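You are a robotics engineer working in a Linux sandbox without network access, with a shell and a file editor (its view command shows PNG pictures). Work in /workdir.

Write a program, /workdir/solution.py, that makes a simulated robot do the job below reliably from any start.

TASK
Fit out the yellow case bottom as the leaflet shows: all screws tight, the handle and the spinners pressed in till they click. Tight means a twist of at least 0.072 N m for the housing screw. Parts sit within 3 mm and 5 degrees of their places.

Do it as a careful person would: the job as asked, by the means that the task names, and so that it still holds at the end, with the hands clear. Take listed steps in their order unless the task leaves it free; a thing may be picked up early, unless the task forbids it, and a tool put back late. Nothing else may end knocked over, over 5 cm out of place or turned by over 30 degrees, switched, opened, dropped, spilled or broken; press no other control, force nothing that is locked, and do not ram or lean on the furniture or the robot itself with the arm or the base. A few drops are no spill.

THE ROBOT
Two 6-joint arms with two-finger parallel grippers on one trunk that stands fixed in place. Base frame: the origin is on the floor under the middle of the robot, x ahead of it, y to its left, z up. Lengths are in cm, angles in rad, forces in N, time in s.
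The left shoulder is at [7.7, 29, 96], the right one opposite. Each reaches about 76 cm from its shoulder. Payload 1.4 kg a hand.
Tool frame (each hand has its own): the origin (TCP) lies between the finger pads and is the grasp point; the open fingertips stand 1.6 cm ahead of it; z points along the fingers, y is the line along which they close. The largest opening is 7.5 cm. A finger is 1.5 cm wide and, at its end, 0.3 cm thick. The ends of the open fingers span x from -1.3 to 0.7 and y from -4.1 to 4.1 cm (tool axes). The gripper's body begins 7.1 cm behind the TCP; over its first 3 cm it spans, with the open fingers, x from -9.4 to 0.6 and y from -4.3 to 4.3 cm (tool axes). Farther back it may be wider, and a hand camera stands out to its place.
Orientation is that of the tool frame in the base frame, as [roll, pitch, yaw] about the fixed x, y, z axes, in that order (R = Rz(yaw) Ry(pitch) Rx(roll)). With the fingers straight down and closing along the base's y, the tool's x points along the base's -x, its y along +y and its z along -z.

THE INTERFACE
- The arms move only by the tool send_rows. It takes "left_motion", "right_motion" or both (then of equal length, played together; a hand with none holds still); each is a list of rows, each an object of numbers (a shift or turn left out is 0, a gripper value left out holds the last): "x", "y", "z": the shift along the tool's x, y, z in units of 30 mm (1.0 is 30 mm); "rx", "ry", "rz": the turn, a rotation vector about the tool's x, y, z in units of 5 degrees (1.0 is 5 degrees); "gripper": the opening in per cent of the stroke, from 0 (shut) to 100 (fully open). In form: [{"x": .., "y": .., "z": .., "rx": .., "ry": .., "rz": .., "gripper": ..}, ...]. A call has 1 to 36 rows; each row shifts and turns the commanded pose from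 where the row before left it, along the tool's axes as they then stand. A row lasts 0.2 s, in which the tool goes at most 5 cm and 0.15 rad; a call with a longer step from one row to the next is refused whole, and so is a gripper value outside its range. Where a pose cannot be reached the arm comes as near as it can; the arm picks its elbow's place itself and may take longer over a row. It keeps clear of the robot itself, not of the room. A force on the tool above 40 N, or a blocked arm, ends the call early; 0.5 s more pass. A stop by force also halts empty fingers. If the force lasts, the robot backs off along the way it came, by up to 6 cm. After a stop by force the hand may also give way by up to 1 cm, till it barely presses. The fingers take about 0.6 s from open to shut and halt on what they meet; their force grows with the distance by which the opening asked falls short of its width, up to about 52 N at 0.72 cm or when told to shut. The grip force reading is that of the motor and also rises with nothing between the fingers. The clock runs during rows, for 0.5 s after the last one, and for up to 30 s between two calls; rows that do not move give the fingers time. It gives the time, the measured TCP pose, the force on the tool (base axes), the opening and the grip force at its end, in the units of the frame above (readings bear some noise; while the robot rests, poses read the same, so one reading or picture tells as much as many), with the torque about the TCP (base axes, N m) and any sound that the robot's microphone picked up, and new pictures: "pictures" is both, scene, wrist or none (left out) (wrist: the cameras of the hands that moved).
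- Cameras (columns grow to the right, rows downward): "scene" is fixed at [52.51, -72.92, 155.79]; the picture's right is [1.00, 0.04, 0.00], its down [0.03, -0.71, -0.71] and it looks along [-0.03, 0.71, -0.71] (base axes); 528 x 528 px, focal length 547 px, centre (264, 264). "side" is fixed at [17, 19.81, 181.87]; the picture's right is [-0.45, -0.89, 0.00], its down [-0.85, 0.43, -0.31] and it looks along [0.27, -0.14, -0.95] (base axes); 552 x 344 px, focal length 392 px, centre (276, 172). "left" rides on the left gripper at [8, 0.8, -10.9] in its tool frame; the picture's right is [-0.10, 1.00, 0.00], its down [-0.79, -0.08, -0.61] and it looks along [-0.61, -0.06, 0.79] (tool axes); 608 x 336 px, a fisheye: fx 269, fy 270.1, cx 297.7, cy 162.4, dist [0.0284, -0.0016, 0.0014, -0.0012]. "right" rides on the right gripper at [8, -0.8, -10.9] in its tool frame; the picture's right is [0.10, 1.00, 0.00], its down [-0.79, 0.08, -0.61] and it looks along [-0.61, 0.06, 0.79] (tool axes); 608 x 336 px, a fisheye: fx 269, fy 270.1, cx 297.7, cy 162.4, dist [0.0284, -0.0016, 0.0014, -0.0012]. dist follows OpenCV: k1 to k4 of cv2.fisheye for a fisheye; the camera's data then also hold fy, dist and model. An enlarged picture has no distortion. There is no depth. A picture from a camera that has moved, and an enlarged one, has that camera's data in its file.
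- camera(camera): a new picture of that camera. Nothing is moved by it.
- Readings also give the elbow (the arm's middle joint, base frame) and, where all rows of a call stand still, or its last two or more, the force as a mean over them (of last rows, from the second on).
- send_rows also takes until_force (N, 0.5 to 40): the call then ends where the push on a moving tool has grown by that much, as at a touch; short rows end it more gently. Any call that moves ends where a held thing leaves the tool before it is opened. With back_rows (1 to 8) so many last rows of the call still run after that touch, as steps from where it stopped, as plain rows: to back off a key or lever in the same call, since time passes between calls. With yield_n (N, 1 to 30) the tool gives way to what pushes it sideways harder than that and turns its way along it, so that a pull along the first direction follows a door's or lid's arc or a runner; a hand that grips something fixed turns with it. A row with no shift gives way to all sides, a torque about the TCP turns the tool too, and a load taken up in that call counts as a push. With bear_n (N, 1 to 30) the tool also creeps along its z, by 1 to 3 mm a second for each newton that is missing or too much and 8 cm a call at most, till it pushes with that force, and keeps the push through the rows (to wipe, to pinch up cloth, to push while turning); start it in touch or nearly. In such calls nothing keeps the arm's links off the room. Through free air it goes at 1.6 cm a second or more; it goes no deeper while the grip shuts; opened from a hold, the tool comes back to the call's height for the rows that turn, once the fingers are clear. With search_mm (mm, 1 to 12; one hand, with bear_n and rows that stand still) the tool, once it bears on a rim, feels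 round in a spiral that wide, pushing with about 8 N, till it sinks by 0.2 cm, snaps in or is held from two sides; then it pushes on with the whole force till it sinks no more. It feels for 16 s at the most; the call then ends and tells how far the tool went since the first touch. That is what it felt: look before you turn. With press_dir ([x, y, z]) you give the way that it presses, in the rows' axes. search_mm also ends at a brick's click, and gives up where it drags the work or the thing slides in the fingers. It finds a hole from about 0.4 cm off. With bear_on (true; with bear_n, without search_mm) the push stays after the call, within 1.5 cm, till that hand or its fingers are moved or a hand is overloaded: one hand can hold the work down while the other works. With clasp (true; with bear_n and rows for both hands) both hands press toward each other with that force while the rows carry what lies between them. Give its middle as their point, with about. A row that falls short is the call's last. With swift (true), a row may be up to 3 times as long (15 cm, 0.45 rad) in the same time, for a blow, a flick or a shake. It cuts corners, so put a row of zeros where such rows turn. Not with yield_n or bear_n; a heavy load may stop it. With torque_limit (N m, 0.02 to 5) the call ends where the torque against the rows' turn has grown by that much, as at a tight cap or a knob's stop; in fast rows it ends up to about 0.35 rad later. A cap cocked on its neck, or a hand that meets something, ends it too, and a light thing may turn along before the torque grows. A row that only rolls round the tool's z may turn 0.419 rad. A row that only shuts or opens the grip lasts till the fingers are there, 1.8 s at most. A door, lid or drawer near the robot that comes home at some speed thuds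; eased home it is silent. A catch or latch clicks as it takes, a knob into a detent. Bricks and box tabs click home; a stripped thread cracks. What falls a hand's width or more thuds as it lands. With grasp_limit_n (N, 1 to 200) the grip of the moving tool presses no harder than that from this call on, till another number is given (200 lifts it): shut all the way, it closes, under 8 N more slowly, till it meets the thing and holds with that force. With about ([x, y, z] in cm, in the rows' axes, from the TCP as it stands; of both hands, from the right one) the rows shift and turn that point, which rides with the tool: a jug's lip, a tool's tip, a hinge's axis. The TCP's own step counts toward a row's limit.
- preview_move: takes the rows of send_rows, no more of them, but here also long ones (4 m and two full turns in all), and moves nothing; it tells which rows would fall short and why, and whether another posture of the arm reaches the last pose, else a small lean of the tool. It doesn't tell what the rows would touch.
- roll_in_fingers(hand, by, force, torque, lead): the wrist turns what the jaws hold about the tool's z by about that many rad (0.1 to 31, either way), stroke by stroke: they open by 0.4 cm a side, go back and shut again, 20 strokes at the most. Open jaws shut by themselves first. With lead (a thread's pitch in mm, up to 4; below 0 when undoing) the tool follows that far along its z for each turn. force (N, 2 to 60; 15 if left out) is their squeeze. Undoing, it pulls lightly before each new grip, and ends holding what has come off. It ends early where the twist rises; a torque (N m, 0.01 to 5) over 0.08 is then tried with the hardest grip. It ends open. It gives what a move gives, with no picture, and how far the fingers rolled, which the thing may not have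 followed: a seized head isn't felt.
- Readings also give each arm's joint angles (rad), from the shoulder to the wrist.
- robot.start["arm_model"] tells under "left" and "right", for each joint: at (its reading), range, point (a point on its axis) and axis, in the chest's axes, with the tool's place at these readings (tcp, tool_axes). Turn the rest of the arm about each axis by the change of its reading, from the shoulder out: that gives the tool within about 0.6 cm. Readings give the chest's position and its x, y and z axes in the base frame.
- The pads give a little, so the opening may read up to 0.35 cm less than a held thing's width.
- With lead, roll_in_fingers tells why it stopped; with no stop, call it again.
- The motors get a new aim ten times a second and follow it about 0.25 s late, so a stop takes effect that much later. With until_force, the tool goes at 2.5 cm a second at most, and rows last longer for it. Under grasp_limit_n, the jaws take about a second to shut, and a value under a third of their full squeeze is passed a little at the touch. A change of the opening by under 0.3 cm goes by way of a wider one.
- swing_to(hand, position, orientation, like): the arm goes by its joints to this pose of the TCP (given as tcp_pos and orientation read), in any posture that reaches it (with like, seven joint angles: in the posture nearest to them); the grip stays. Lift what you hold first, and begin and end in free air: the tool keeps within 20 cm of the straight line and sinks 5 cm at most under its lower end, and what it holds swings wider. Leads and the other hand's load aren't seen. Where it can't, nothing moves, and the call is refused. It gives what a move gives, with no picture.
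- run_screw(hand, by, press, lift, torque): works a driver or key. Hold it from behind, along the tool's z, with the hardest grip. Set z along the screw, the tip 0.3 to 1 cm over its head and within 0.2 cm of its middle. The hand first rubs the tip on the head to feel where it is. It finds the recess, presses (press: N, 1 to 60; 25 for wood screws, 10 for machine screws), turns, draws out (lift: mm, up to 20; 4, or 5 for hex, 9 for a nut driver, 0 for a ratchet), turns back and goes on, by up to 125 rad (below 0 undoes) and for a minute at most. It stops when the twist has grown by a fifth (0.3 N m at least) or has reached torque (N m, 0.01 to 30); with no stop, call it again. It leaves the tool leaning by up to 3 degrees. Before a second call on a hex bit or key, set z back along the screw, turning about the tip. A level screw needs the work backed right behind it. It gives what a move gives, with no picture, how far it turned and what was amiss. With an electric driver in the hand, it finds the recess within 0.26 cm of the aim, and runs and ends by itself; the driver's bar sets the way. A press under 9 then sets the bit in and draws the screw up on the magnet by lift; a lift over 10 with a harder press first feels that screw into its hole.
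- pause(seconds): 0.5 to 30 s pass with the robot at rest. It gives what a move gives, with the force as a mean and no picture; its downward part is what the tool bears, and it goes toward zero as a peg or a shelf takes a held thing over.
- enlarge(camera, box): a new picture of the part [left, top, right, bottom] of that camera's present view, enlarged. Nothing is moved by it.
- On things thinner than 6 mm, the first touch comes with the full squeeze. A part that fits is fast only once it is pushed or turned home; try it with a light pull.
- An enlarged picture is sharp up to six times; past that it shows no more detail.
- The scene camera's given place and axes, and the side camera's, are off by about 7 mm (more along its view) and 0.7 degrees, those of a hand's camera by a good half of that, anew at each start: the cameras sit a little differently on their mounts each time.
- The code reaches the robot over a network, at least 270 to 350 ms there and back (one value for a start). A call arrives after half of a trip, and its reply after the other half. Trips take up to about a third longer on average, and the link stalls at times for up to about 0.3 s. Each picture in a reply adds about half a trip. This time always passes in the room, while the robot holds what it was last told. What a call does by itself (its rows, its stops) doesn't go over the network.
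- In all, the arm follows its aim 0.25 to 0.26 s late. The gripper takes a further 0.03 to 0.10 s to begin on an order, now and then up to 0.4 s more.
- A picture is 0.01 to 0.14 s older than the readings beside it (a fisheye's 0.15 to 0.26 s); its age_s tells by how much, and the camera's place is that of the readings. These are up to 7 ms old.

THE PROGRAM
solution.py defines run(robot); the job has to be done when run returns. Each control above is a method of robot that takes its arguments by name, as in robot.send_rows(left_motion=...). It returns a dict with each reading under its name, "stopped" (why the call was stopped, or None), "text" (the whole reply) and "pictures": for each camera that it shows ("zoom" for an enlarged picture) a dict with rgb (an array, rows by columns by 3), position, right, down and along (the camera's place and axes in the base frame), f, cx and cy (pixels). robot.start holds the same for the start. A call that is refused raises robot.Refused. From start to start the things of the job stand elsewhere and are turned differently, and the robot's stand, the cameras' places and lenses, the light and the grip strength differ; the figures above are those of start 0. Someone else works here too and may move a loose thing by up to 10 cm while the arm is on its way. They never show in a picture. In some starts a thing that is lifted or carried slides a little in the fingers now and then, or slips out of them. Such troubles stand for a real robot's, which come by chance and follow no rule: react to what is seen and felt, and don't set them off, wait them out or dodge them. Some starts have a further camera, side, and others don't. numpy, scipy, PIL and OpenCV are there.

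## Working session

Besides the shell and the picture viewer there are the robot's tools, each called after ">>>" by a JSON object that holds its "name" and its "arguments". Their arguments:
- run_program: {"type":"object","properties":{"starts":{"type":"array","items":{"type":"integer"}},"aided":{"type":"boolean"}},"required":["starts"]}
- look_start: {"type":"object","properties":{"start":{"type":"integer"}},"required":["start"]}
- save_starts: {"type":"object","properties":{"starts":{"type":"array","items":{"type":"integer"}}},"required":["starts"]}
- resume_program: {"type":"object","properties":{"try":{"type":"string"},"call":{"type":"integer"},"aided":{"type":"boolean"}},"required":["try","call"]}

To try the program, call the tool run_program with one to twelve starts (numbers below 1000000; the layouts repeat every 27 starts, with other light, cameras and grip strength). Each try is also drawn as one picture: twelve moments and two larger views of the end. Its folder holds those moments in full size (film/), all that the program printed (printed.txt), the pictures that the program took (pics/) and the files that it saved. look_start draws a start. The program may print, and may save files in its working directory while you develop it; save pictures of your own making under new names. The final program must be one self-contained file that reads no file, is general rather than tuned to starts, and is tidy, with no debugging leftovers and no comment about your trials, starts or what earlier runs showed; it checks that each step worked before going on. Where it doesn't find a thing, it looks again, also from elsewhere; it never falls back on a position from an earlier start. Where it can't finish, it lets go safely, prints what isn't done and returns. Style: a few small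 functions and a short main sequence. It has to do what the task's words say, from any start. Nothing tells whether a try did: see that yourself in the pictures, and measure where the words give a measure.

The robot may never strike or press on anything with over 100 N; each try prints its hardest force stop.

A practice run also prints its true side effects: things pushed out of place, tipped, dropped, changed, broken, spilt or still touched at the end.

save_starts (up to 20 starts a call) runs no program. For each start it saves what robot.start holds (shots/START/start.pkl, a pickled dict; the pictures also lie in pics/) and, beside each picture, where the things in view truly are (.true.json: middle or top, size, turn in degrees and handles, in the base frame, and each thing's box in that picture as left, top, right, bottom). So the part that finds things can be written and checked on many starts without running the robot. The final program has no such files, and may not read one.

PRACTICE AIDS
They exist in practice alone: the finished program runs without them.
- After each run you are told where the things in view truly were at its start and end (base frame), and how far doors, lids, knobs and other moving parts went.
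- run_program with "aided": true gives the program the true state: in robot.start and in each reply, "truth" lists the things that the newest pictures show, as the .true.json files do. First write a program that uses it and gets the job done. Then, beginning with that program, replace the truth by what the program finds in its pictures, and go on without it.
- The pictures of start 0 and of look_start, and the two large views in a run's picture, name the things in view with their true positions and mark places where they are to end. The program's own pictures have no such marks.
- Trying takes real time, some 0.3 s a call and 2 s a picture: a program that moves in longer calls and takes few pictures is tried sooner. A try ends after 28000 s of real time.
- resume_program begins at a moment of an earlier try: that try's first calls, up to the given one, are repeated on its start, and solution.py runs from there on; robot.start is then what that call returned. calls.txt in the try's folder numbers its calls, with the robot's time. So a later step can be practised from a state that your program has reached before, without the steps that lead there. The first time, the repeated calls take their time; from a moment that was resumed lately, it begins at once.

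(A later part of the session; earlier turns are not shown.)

```bash
cd /workdir && cat src/h_screw.py src/i_find.py src/j_job.py
```

```text
# ---------------------------------------------------------------- turning a screw home

PINCH, PINCH_OPENING = Hold((0, 0, 0.3), 0.2, 0, 0.9), 1.4
TURN = 2 * np.pi
HARD_TURNS = 2.5  # with the hard pinch, from a head that is nearly down till well after the pads slip on it


def longest_stroke(bench, screw):
    """The arm, the tool pose at heading 0 and the headings that give the longest stroke round a screw."""
    headings, hole, strokes = np.arange(150, -151, -5) * DEG, apply(screw.base.T, (HOLE_X, 0, FLANGE)), []
    poses = np.array([flat(*hole, heading) @ PINCH.tool(tilt) for tilt in PINCH.tilts for heading in headings])
    narrow = bench.clearance(placed(raised(poses, 0.3), hand_points(PINCH_OPENING)[0]), [screw]) < 0.2
    for arm in bench.arms:
        costs = np.where(narrow, np.inf, strain(bench, arm, poses, 0.5, PINCH_OPENING, [screw])).reshape(len(PINCH.tilts), -1)
        for tilt, row in zip(PINCH.tilts, costs):
            for first, end in np.flatnonzero(np.diff(np.r_[0, row < np.inf, 0])).reshape(-1, 2):
                if end - first > 2:
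                    strokes.append((np.log(min(end - first, 25)) - row[first:end].mean(), arm, PINCH.tool(tilt), headings[first:end][:25]))
    if not strokes:
        raise Trouble("a screw is out of reach")
    return max(strokes, key=itemgetter(0))[1:]


def turn_screw(arm, axis, angle, force, hard):
    """Pinch the head and turn it clockwise, pushing with a force; tells whether the pads stayed on it."""
    start, steps = arm.pose, 1 + int(angle / (0.08 if hard else 0.12))
    axis = axis - start[:3, 1] * ((axis - start[:3, 3]) @ start[:3, 1])
    poses = np.array([flat(*axis, -a) @ flat(*-axis) @ start for a in np.linspace(0, angle, steps + 1)])
    try:
        arm.play([arm.aim, *arm.leading(poses, force, axis)], 0, grasp_limit_n=38 if hard else 20)
    except Trouble:
        return False
    log('    turn t%.0f' % CLOCK[0], gap(poses[-1], arm.pose) * DD, 'F', arm.force, 'w', arm.width, 'q2 %.2f' % arm.q[2], arm.reply[arm.side + '_grip_force'])  #L
    return 0.6 < arm.width < 1.1


def tighten(bench, screw):
    """Run a screw down by strokes of the fingers, and go on with a hard pinch till they slip on it and it sinks no more."""
    housing, (arm, tool, headings) = screw.base, longest_stroke(bench, screw)
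    home, bias, on_head, misses = housing.T, np.zeros(3), False, 0
    rise, seen, turned, hard = screw.local[2, 3] - FLANGE, [], 0.0, 0.0
    log('tighten', arm.side, 'tilt', np.arccos(-tool[2, 2]) / DEG, headings[[0, -1]] / DEG)  #L

    def hole():
        return apply(housing.T, (HOLE_X, 0, FLANGE))

    def at(heading, height):
        return flat(*hole() + (height + max(0, rise - 0.4)) * UP, heading) @ tool

    def look():
        arm.anchor(arm.aim)
        sight(bench, arm, screw, hole(), on_head)
        screw.local = flat(HOLE_X, 0, (inv(housing.T) @ screw.T)[2, 3])
        screw.fitted |= turned > TURN and screw.local[2, 3] < FLANGE + 0.3
        log('  screw gap %.2f' % (screw.local[2, 3] - FLANGE), 'turned %.2f hard %.2f' % (turned / TURN, hard / TURN), 'hole in tool', apply(inv(arm.pose), hole()), 'creep', (gap(home, housing.T) * DD)[[0, 1, 2, 5]])  #L
        return screw.local[2, 3] - FLANGE
    while turned < 16 * TURN and misses < 5:
        if not on_head:
            bench.travel(arm, at(headings[0], 2.5), PINCH_OPENING)
        if not on_head or turned - seen[-1][0] > (2 if hard else 3):
            rise = look()
            seen.append((turned, rise))
        stuck = turned > 1.3 * TURN and np.interp(seen[-1][0] - 1.3 * TURN, *zip(*seen)) - rise < 0.03
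        if stuck and hard > HARD_TURNS * TURN or hard and rise < 0.07 and gap(home, housing.T)[5] < -8 * DEG:
            return arm.lift(2.5)
        if not on_head:
            peck(arm, at(headings[0], 0), 0.1, 0.2)
        firm = hard > 0 or rise < 0.07 or stuck
        angle = min(headings[0] - headings[-1], 1.05 if firm else np.inf)
        homing = np.clip(1.5 * gap(housing.T, home)[:3], -1.5, 1.5) * (1, 1, 0)
        on_head = turn_screw(arm, hole(), angle, homing - (8 if firm else 5) * UP, firm)
        misses = 0 if on_head else misses + 1
        if on_head:
            turned, hard = turned + angle, (hard + angle) * (firm and rise < 0.2)
            poses = [at(heading, 0.3) for heading in np.linspace(headings[0] - angle, headings[0], 2 + int(angle / 0.12))]
            poses = flat(*bias) @ np.array(poses + [at(headings[0], 0), at(headings[0], -0.2)])
            arm.play([arm.aim, *arm.leading(np.array([arm.pose, *poses]))], PINCH_OPENING)
            miss = gap(arm.pose, at(headings[0], 0))[:3]
            bias, on_head = np.clip(bias + 0.4 * miss * (1, 1, 0), -0.4, 0.4), np.linalg.norm(miss) < 0.45
            log('    back t%.0f' % CLOCK[0], 'miss', miss, 'bias', bias, 'F', arm.force, 'q2 %.2f' % arm.q[2])  #L
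        if not on_head:
            arm.set_fingers(PINCH_OPENING)
            arm.lift(1.5)
    raise Trouble("a screw doesn't get tight") if screw.fitted else Astray(screw)


# ---------------------------------------------------------------- finding a thing that has been moved or has fallen

def oddness(view):
    """How much each pixel differs, from 0 to 1, from the usual colour of the face that it should show."""
    pixels, total = np.dstack(np.meshgrid(*(np.arange(1.0, size, 3) for size in view.size))), view.rgb.sum(axis=2) + 40
    _, tones, normals, which = view.cast(view.others, pixels.reshape(-1, 2))
    faces = np.unique(np.c_[which, tones, np.round(1.5 * normals)], axis=0, return_inverse=True)[1].ravel()
    colours = np.dstack([np.log(total), (view.rgb[..., 0] - view.rgb[..., 2]) / total, np.zeros_like(total)])
    seen, fair = colours[1::3, 1::3].reshape(-1, 3), (which >= 0) | (view.tones[1::3, 1::3, BLUE].ravel() > 0.5)
    usual = np.zeros_like(seen)
    for face in np.unique(faces[fair]):
        usual[faces == face] = np.median(seen[fair & (faces == face)], axis=0)
    leeway = np.c_[0.15 * (tones != DARK), 0 * tones, np.isin(which, range(len(view.gripper)))]
    low, high = (cv2.resize(widen(bound.reshape(len(pixels), -1, 3), np.ones((3, 3))), view.size.tolist())
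                 for widen, bound in ((cv2.erode, usual), (cv2.dilate, usual + leeway)))
    beyond = np.maximum((colours - high) / (0.25, 0.1, 1), (low - colours) / (0.7, 0.1, 1)).max(axis=2)
    grey = np.clip((0.3 - np.abs(colours[..., 1])) / 0.1, 0, 1)
    return (np.clip(2 * beyond - 1.3, 0, 1) * grey * (1 - high[..., 2])).astype(np.float32)


def look_for(bench, arm, part, middle, radius):
    """A view round a point, with a map of where it differs from what the things without the part would give."""
    view = bench.look(arm, middle, radius)
    for thing in bench.things:
        view.others = view.gripper
        if thing.base is None and not thing.lost and view.share_shown(thing.shape, thing.T) > 0.1:
            T, match, _ = bench.measure(view, thing, thing.T, loose(0.5, 1.5, 0.3, 0.4), 0.6)
            if match > 0.45:
                bench.put(thing, T)
    view.others = view.gripper + [(thing.shape, thing.T) for thing in bench.things if thing is not part]
    view.odd = oddness(view)
    return view


def odd_patches(view, middle, size, count):
    """Pixels at the middles of the clearest odd patches of about that size (cm)."""
    width = 0.35 * size * view.focal[0] / np.linalg.norm(middle - view.eye)
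    (yy, xy), (_, xx) = (np.gradient(slope) for slope in np.gradient(cv2.GaussianBlur(view.odd.astype(float), (0, 0), width)))
    pixels, found = np.dstack(np.indices(view.odd.shape)[::-1]), []
    score = (-(xx + yy) / 2 - np.hypot((xx - yy) / 2, xy)) * width ** 2
    score /= 1 + np.sum((pixels - view.project(middle)) ** 2, axis=2) / (0.6 * len(pixels)) ** 2
    while len(found) < count and score.max() > 0.02:
        found.append(pixels.reshape(-1, 2)[score.argmax()].astype(float))
        score[np.linalg.norm(pixels - found[-1], axis=2) < 2.3 * width] = 0
    return found


def overlap(view, shape, T, reach=0):
    """How well the silhouette of a shape fills an odd patch, and the pose, shifted across the view, where it does so best."""
    solids = [view.project(apply(T, points)) for points, _ in shape.solids]
    low, high = np.vstack(solids).min(axis=0), np.vstack(solids).max(axis=0)
    middle, scale, inside = (low + high) / 2, 32 / np.max(high - low), np.zeros((48, 48), np.float32)
    for pixels in solids:
        cv2.fillConvexPoly(inside, cv2.convexHull((((pixels - middle) * scale + 24) * 16).astype(np.int32)), 1, shift=4)
    ring = cv2.dilate(inside, np.ones((13, 13))) - inside
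    patch = cv2.warpAffine(view.odd, np.c_[scale * np.eye(2), 24 + reach - scale * middle], (48 + 2 * reach,) * 2)
    scores = cv2.matchTemplate(patch, inside, cv2.TM_CCORR) / (inside.sum() + cv2.matchTemplate(patch, ring, cv2.TM_CCORR))
    best = np.array(np.unravel_index(scores.argmax(), scores.shape))[::-1] - reach
    rays = view.rays(np.array([middle, middle + best / scale]))
    ends = rays / rays[:, 2:] * (T[2, 3] - view.eye[2])
    return scores.max(), flat(*ends[1] - ends[0]) @ T


def guesses(bench, view, part, middle, size):
    """Poses in which a part could lie at the odd patches of a view: on what is straight under it, or against what is nearest."""
    found = []
    for pixel in odd_patches(view, middle, size, 5):
        line = view.eye + view.rays(pixel[None]) * np.arange(10, 70, 0.1)[:, None]
        room = bench.clearance(line[:, None], [part])
        for T, height in rests(part):
            against, on = np.argmax(room < height), np.argmax(bench.clearance(line[:, None] - height * UP, [part]) < 0)
            for place in line[[k for k in ([on] if on - against < 5 else [on, against]) if k]]:
                tried = [overlap(view, part.shape, flat(*place) @ turn @ T, 14) for turn in yaws_for(part.name, T, 15)]
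                found += [guess for k, guess in enumerate(tried) if guess[0] >= max(tried[k - 1][0], tried[(k + 1) % len(tried)][0])]
    return [T for _, T in sorted(found, key=itemgetter(0), reverse=True)[:20]]


def alike(A, B, distance):
    return np.linalg.norm((A - B)[:3, 3]) < distance and A[:3, 2] @ B[:3, 2] > 0.95


def judge(view, part, T, spread):
    """Fit a fallen part near T; its score is lowered by the way from where it was lost and by earlier finds that led nowhere."""
    T, match, _ = best_fit([view], part.shape, T, spread, 0.5, 1)
    filled = max(overlap(view, part.shape, T)[0], (match - 0.1) * (part.name not in ROUND))
    doubt = 0.008 * np.linalg.norm((T - part.T)[:2, 3]) + 0.1 * sum(alike(T, other, 1.5) for other in part.finds)
    return match + filled + 0.1 * (T[2, 2] > 0.98) - doubt, T


def search(bench, arm, part, middle, turn, seats):
    """The likeliest pose of a fallen part round a point, judged in a wide view and in a closer one, and its score."""
    size, wide, likely = np.cbrt(np.prod(part.shape.high - part.shape.low)), look_for(bench, arm, part, middle, 11), []
    poses = guesses(bench, wide, part, middle, size) + [seat.T for seat in seats if np.linalg.norm((seat.T[:3, 3] - middle)[:2]) < 8]
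    judged = [judge(wide, part, T, loose(0.1 + 0.1 * size, 10, 0.07 * size + 0.05, 3 + 2 * size)) for T in poses]
    if judged and part.name == "spinner":
        judged.append(judge(wide, part, best_swing(wide, max(judged, key=itemgetter(0))[1])[0], loose(0.1, 2)))
    for score, T in sorted(judged, key=itemgetter(0), reverse=True):
        if score > 0.65 and not any(alike(T, other, 0.4) for _, other in likely):
            likely.append((score, T))
    if not likely:
        return 0.0, part.T
    middle = apply(likely[0][1], part.shape.middle)
    mark = bench.landmark(middle) or part
    before, spread = mark.T, loose(0.2 + 0.03 * size, 5, 0.1 + 0.05 * size, 4)
    bench.travel(arm, bench.viewpoint(arm, middle, 18 + size, turn))
    close = look_for(bench, arm, part, middle, 8)
    judged = [(score, judge(close, part, mark.T @ inv(before) @ T, spread)) for score, T in likely[:6]]
    for score, (more, T) in judged: log('   candidate %.2f %.2f' % (score, more), T[:3, 3], 'lean %.0f' % (np.arccos(T[2, 2]) / DEG))  #L
    score, T = max(((score + more, T) for score, (more, T) in judged), key=itemgetter(0))
    return score, best_swing(close, T)[0] if part.name == "spinner" else T


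def note_found(bench, part, T, seats):
    """Note a part at T: in one of the seats, or else astray on whatever bears it."""
    part.finds.append(T)
    part.T, part.base, part.spot, part.taken, part.stray, part.lost = T, bench.landmark(T[:3, 3]), None, True, True, False
    for seat in seats:
        off = inv(seat.T) @ T
        if np.linalg.norm(off[:2, 3]) < 0.3 and -0.8 < off[2, 3] < 0.4 and off[2, 2] > np.cos(7 * DEG):
            part.base, part.spot, part.stray, part.local = seat.base, seat, False, seat.local @ flat(z=min(0, off[2, 3]), yaw=yaw_of(off))
            return
    drops = np.arange(-0.4, 0.4, 0.02)
    points = apply(T, part.shape.points)
    room = bench.clearance(points[points[:, 2] < points[:, 2].min() + 0.2] - drops[:, None, None] * UP, [part])
    if room[0] > 0 > room[-1]:
        part.T = raised(T, -drops[np.argmax(room < 0)])
    part.local = inv(part.base.T) @ part.T if part.base else None


def find_upright(bench, arm, thing, middle):
    """Whether a thing is seen standing on the table round a point; its new pose is noted."""
    is_part, without = thing.name in HOLDS, [thing] + bench.riders(thing)
    for T in pick_out(bench, bench.look(arm), bench.whole(thing), middle, 1, 0.72 if is_part else 0.58, without, [bench.upright(thing)]):
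        about = not is_part and T[:3, 0] @ thing.T[:3, 0] < 0
        bench.put(thing, flat(*T[:2, 3], bench.table, yaw_of(T) + np.pi * about))
        thing.spot, thing.stray, thing.lost = None, False, False
        log('FOUND upright', thing.T[:3, 3], yaw_of(thing.T) / DEG)  #L
    return not thing.lost


def find_again(bench, thing, goal):
    """Look round, from place to place, for a thing that has been moved or has fallen."""
    last, best, is_part = thing.T[:3, 3], (1.5, None), thing.name in HOLDS
    arm = min(bench.arms, key=lambda arm: np.linalg.norm(last - arm.chain.points[0]) - 100 * bool(arm.held))
    seats = [goal] * (thing.name in ROUND) + [spot for spot in stands(bench, thing, True) if spot.depth] if is_part else []
    if is_part:
        thing.base = None
    log('FIND', thing.name, last); truth_of(bench, thing, True)  #L
    for x, y, turn in ((0, 0, 0), (0, 0, -0.7), (-9, 0, 0), (0, 0, 0.7), (0, 11, 0), (0, -11, 0), (9, 0, 0), (-12, 11, 0), (-12, -11, 0), (-19, 0, 0),
                       (8, 14, 0), (8, -14, 0)):
        middle = np.r_[max(last[0] + x, NEAREST - 3), last[1] + y, bench.table + 2]
        turn += 0.5 * (bench.whim() - bench.whim())
        try:
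            bench.travel(arm, bench.viewpoint(arm, middle, 27 if is_part else 34, turn), None if arm.held else WIDE)
            snap(bench, arm, middle, 11, f'lost{bench.robot.n}')  #L
            if (thing.name in STOCK or not is_part) and find_upright(bench, arm, thing, middle):
                return
            if is_part:
                best = max(best, search(bench, arm, thing, middle, -turn or 0.6, seats), key=itemgetter(0))
        except Trouble as trouble:
            log('TROUBLE in search', trouble)  #L
            print(f"While looking for the {thing.name}: {trouble}")
        if best[0] > 2.2:
            break
    if best[1] is None:
        bench.setbacks += 3
        raise Trouble(f"the {thing.name} is not to be found")
    note_found(bench, thing, best[1], seats)
    log('FOUND %.2f' % best[0], thing.T[:3, 3], 'lean %.0f' % (np.arccos(thing.T[2, 2]) / DEG), 'by' if thing.stray else 'in', thing.base and thing.base.name); checkpoint(bench, f'found{bench.robot.n}')  #L


# ---------------------------------------------------------------- the job

PUSH, HOOK, RAKE = Hold((0, 0, 0.4), 0, 0, 0.8), Hold((0, 0, 0), 0, 0, 0), Hold((0, 0, 0), 0.25, 0, 0)


def push_home(bench, bush):
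    """Push a bush the last bit into its housing with the fingertips, and see that it sits."""
    bush.local = flat(BORE_X, 0, BLOCK)
    costs, likes = reaches(bench, "bush", [PUSH], bush.base.T @ bush.local, 2, [bush])
    best = np.argmin(costs + [arm.parked for arm, _, _ in ways(bench, [PUSH])])
    (arm, _, tilt), bush.T, bush.local = ways(bench, [PUSH])[best], likes[best], inv(bush.base.T) @ likes[best]
    bench.travel(arm, raised(bush.T @ PUSH.tool(tilt), 2), PUSH.opening)
    sight(bench, arm, bush, bush.T[:3, 3])
    T = bush.base.T @ bush.local @ PUSH.tool(tilt)
    peck(arm, T, 0.2, 0.4)
    press(arm, T, bush.T[:3, 3], 7)
    arm.lift(2)
    sight(bench, arm, bush, bush.T[:3, 3], again=True)
    log('  PUSHED bush, seen over seat %.2f' % ((inv(bush.base.T) @ bush.T)[2, 3] - BLOCK))  #L
    if (inv(bush.base.T) @ bush.T)[2, 3] > BLOCK + 0.2:
        raise Trouble("a bush doesn't go home")


def draw_nearer(bench, arm, housing):
    """Hook the shut fingertips into the bore of a housing that lies far out, and drag it toward the arm."""
    def hook():
        poses = np.array([flat(*apply(housing.T, (BORE_X, 0, BLOCK)), heading) @ HOOK.tool(tilt) for tilt in HOOK.tilts])
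        short = arm.chain.inverse(poses, elbow=STRETCHED + 0.1)[1]
        room = bench.clearance(placed(raised(poses, -0.6), hand_points(0.1)[1]), [housing])
        return poses[np.argmin(short + 3 * np.maximum(0, 0.4 - room) + 0.01 * np.arange(len(poses)))]
    outward = (housing.T[:3, 3] - arm.chain.points[0]) * (1, 1, 0)
    heading, way = np.arctan2(outward[1], outward[0]), 61 * unit(outward) - outward
    bench.travel(arm, raised(hook(), 3), 0.1)
    sight(bench, arm, housing, housing.T[:3, 3])
    arm.glide(raised(hook(), 1.5))
    sight(bench, arm, housing, housing.T[:3, 3], again=True)
    peck(arm, hook(), 0.2, 0.9)
    log('draw nearer', housing.T[:3, 3], np.arccos(-hook()[2, 2]) / DEG, gap(hook(), arm.pose) * DD, 'q2', arm.q[2])  #L
    snap(bench, arm, housing.T[:3, 3], 7, f'hook{bench.robot.n}')  #L
    housing.lost = True
    arm.play(arm.leading(np.array([flat(*way * share) @ arm.pose for share in np.linspace(0, 1, 17)]), -2 * UP))
    arm.lift(3)
    bench.put(housing, flat(*way) @ housing.T)


def sweeps(bench, part, length, aside):
    """Ways to sweep a part along with the shut fingertips, each as its cost, the arm, the tool's first pose and the level way."""
    points = apply(part.T, part.shape.points[::3])
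    middle, height = np.r_[points.mean(axis=0)[:2], points[:, 2].min()], np.ptp(points[:, 2])
    level = 0.1 + height * (0.6 if part.T[2, 2] < -0.9 else 0.3)
    ring = lathe([(radius + height / 2, level) for radius in (0.5, 1.5, 2.5)], sides=12)
    for angle in np.arange(0, 360, 20) * DEG:
        axes = flat(*middle, angle)
        start, way = apply(axes, (apply(inv(axes), points)[:, 0].min() - 0.9, aside, level)), length * axes[:3, 0]
        blocked = np.mean(bench.clearance(points + np.linspace(0, way, 8)[:, None] + 0.2 * UP, [part]) < 0)
        crowded = np.mean(bench.clearance((middle + way + ring)[:, None], [part]) < 0.1)
        far = min(np.linalg.norm((middle + way - arm.chain.points[0])[:2]) for arm in bench.arms)
        cost = 5 * blocked + 3 * crowded + 0.4 * max(far, 44) + max(0, NEAREST - (middle + way)[0]) + 0.3 * bench.clearance((middle + way)[None], [part])
        poses = np.array([flat(*start, angle + turn) @ RAKE.tool(tilt) for turn in np.arange(0, 360, 30) * DEG for tilt in RAKE.tilts[::2]])
        for arm in bench.arms:
            costs = sum(strain(bench, arm, flat(*share * way) @ poses, 1.5, 0.1, [part] * (share > 0)) for share in (0, 0.3, 0.6, 1)) / 4
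            costs += cost - 0.7 * np.abs(poses[:, :3, 1] @ axes[:3, 0])
            yield costs.min(), arm, poses[costs.argmin()], way


def best_sweep(bench, part):
    """A long sweep that meets a part in its middle if there is room for one, or else a short one."""
    for length, aside in ((3 + np.ptp(apply(part.T, part.shape.points)[:, 2]), 0), (2, 0), (2.5, 0.6), (2.5, -0.6)):
        cost, *sweep = min(sweeps(bench, part, length, aside), key=itemgetter(0))
        log('rake', part.name, part.T[:3, 3], 'cost %.2f' % cost, sweep[0].side, 'way', sweep[2], aside, 'tool z', sweep[1][:3, 2])  #L
        if cost < np.inf:
            return sweep
    raise Astray(part)


def rake(bench, part):
    """Sweep a part out of a place where it can't be grasped."""
    (arm, tool, way), before = best_sweep(bench, part), apply(part.T, part.shape.middle)
    rise = headroom(part, tool)
    bench.travel(arm, raised(tool, rise + 0.5), 0.1)
    sight(bench, arm, part, before)
    peck(arm, flat(*apply(part.T, part.shape.middle) - before) @ tool, 0.2, 0.05)
    part.lost = part.taken = True
    arm.play(arm.leading(np.array([flat(*shift) @ arm.pose for shift in np.linspace(0, way, 17)])))
    arm.lift(rise)
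    bench.put(part, flat(*0.7 * way) @ part.T)


def hop(bench, name, goal):
    """Take a part one grasp nearer to the goal."""
    parts = [part for part in bench.named(name) if not part.fitted]
    parts = [part for part in parts if part.taken][:1] or parts
    distance, part, arm = min(((np.linalg.norm(part.T[:2, 3] - arm.chain.points[0][:2]), part, arm) for part in parts for arm in bench.arms),
                              key=itemgetter(0))
    if name == "housing" and distance > 65 - 2 * (bench.setbacks > 1):
        return draw_nearer(bench, arm, part)
    step = plan(bench, parts, goal)
    if step is None:
        if part.base and not part.stray:
            raise Trouble(f"there is no way to bring a {name} to its place")
        return rake(bench, part)
    part, arm, hold, tilt, spot, turn = step
    checkpoint(bench, f'{name}{bench.robot.n}')  #L
    pick(bench, arm, part, hold, tilt)
    place(bench, arm, spot, turn, spot is goal)


def set_right(bench, goal):
    """After a setback: find what is lost, and put down what is still held."""
    for arm in bench.arms:
        if arm.held:
            arm.read(bench.robot.pause(seconds=1))
            if arm.fumbled:
                let_go(bench, arm)
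            else:
                arm.anchor(arm.chain.within(arm.q))
                arm.lift(2)
    for thing in bench.things:
        if thing.lost:
            find_again(bench, thing, goal)
    for arm in bench.arms:
        if arm.held:
            sight_held(bench, arm, doubt=0.25)
            way = way_on(bench, arm, goal)
            log('way on', way and (way[0].T[:3, 3], way[0] is goal))  #L
            if way is None:
                let_go(bench, arm)
                raise Trouble("there is no place for what the hand holds")
            place(bench, arm, *way, way[0] is goal)


def install(bench, name, goal, finish=None):
    """Bring a part to its goal and make it fast there, setting right whatever goes wrong on the way."""
    bench.setbacks = 0
    for _ in range(24):
        try:
            set_right(bench, goal)
            for part in bench.named(name):
                if part.spot is goal or name == "spinner" and part.fitted and part.base is goal.base:
                    if finish:
                        checkpoint(bench, f'finish{bench.robot.n}')  #L
                        finish(bench, part)
                    part.fitted = True
                    return part
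            hop(bench, name, goal)
        except (Trouble, bench.robot.Refused) as trouble:
            print(f"Setback with a {name}: {trouble}")
            log('TROUBLE', trouble); checkpoint(bench, f'trouble{bench.robot.n}')  #L
            bench.setbacks += 1
            if bench.setbacks > 12:
                break
    raise Trouble(f"a {name} could not be fitted")


def get_bearings(bench):
    """Find the case, learn how far the arms' readings are off, and find the parts."""
    for attempt in range(3):
        try:
            bench.things = []
            calibrate(bench, find_case(bench))
            survey(bench)
            return bench.things[0]
        except Trouble as trouble:
            log('TROUBLE', trouble)  #L
            if attempt == 2:
                raise
            print(f"Looking again: {trouble}")
            stand_clear(bench)


def stand_clear(bench):
    """Leave both hands empty and away from the work."""
    for arm in bench.arms * 2:
        try:
            if arm.held:
                let_go(bench, arm)
            bench.park(arm)
        except Trouble as trouble:
            print(f"While taking the {arm.side} hand away: {trouble}")


def fit_out(bench):
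    """The leaflet's steps, in its order."""
    case = get_bearings(bench)
    housings = [install(bench, "housing", Spot(case, POCKETS[k], 0.4)) for k in (2, 3, 0, 1)]
    for housing in housings:
        install(bench, "screw", Spot(housing, flat(HOLE_X, 0, 1.14), FLANGE), tighten)
    install(bench, "handle", Spot(case, flat(z=DECK), 0.9))
    bushes = [install(bench, "bush", Spot(housing, flat(BORE_X, 0, BLOCK + 0.3), 0.9), push_home) for housing in housings]
    for bush in bushes:
        install(bench, "spinner", Spot(bush, flat(z=0.4), 1.8))


def run(robot):
    bench = Bench(robot)
    try:
        fit_out(bench)
        print("Done: housings, screws, handle, bushes and spinners are fitted.")
    except (Trouble, robot.Refused) as trouble:
        missing = {name: (1 if name == "handle" else 4) - sum(part.fitted for part in bench.named(name)) for name in HOLDS}
        print(f"Not done: {trouble}. Still to fit: {missing}")
    stand_clear(bench)
```

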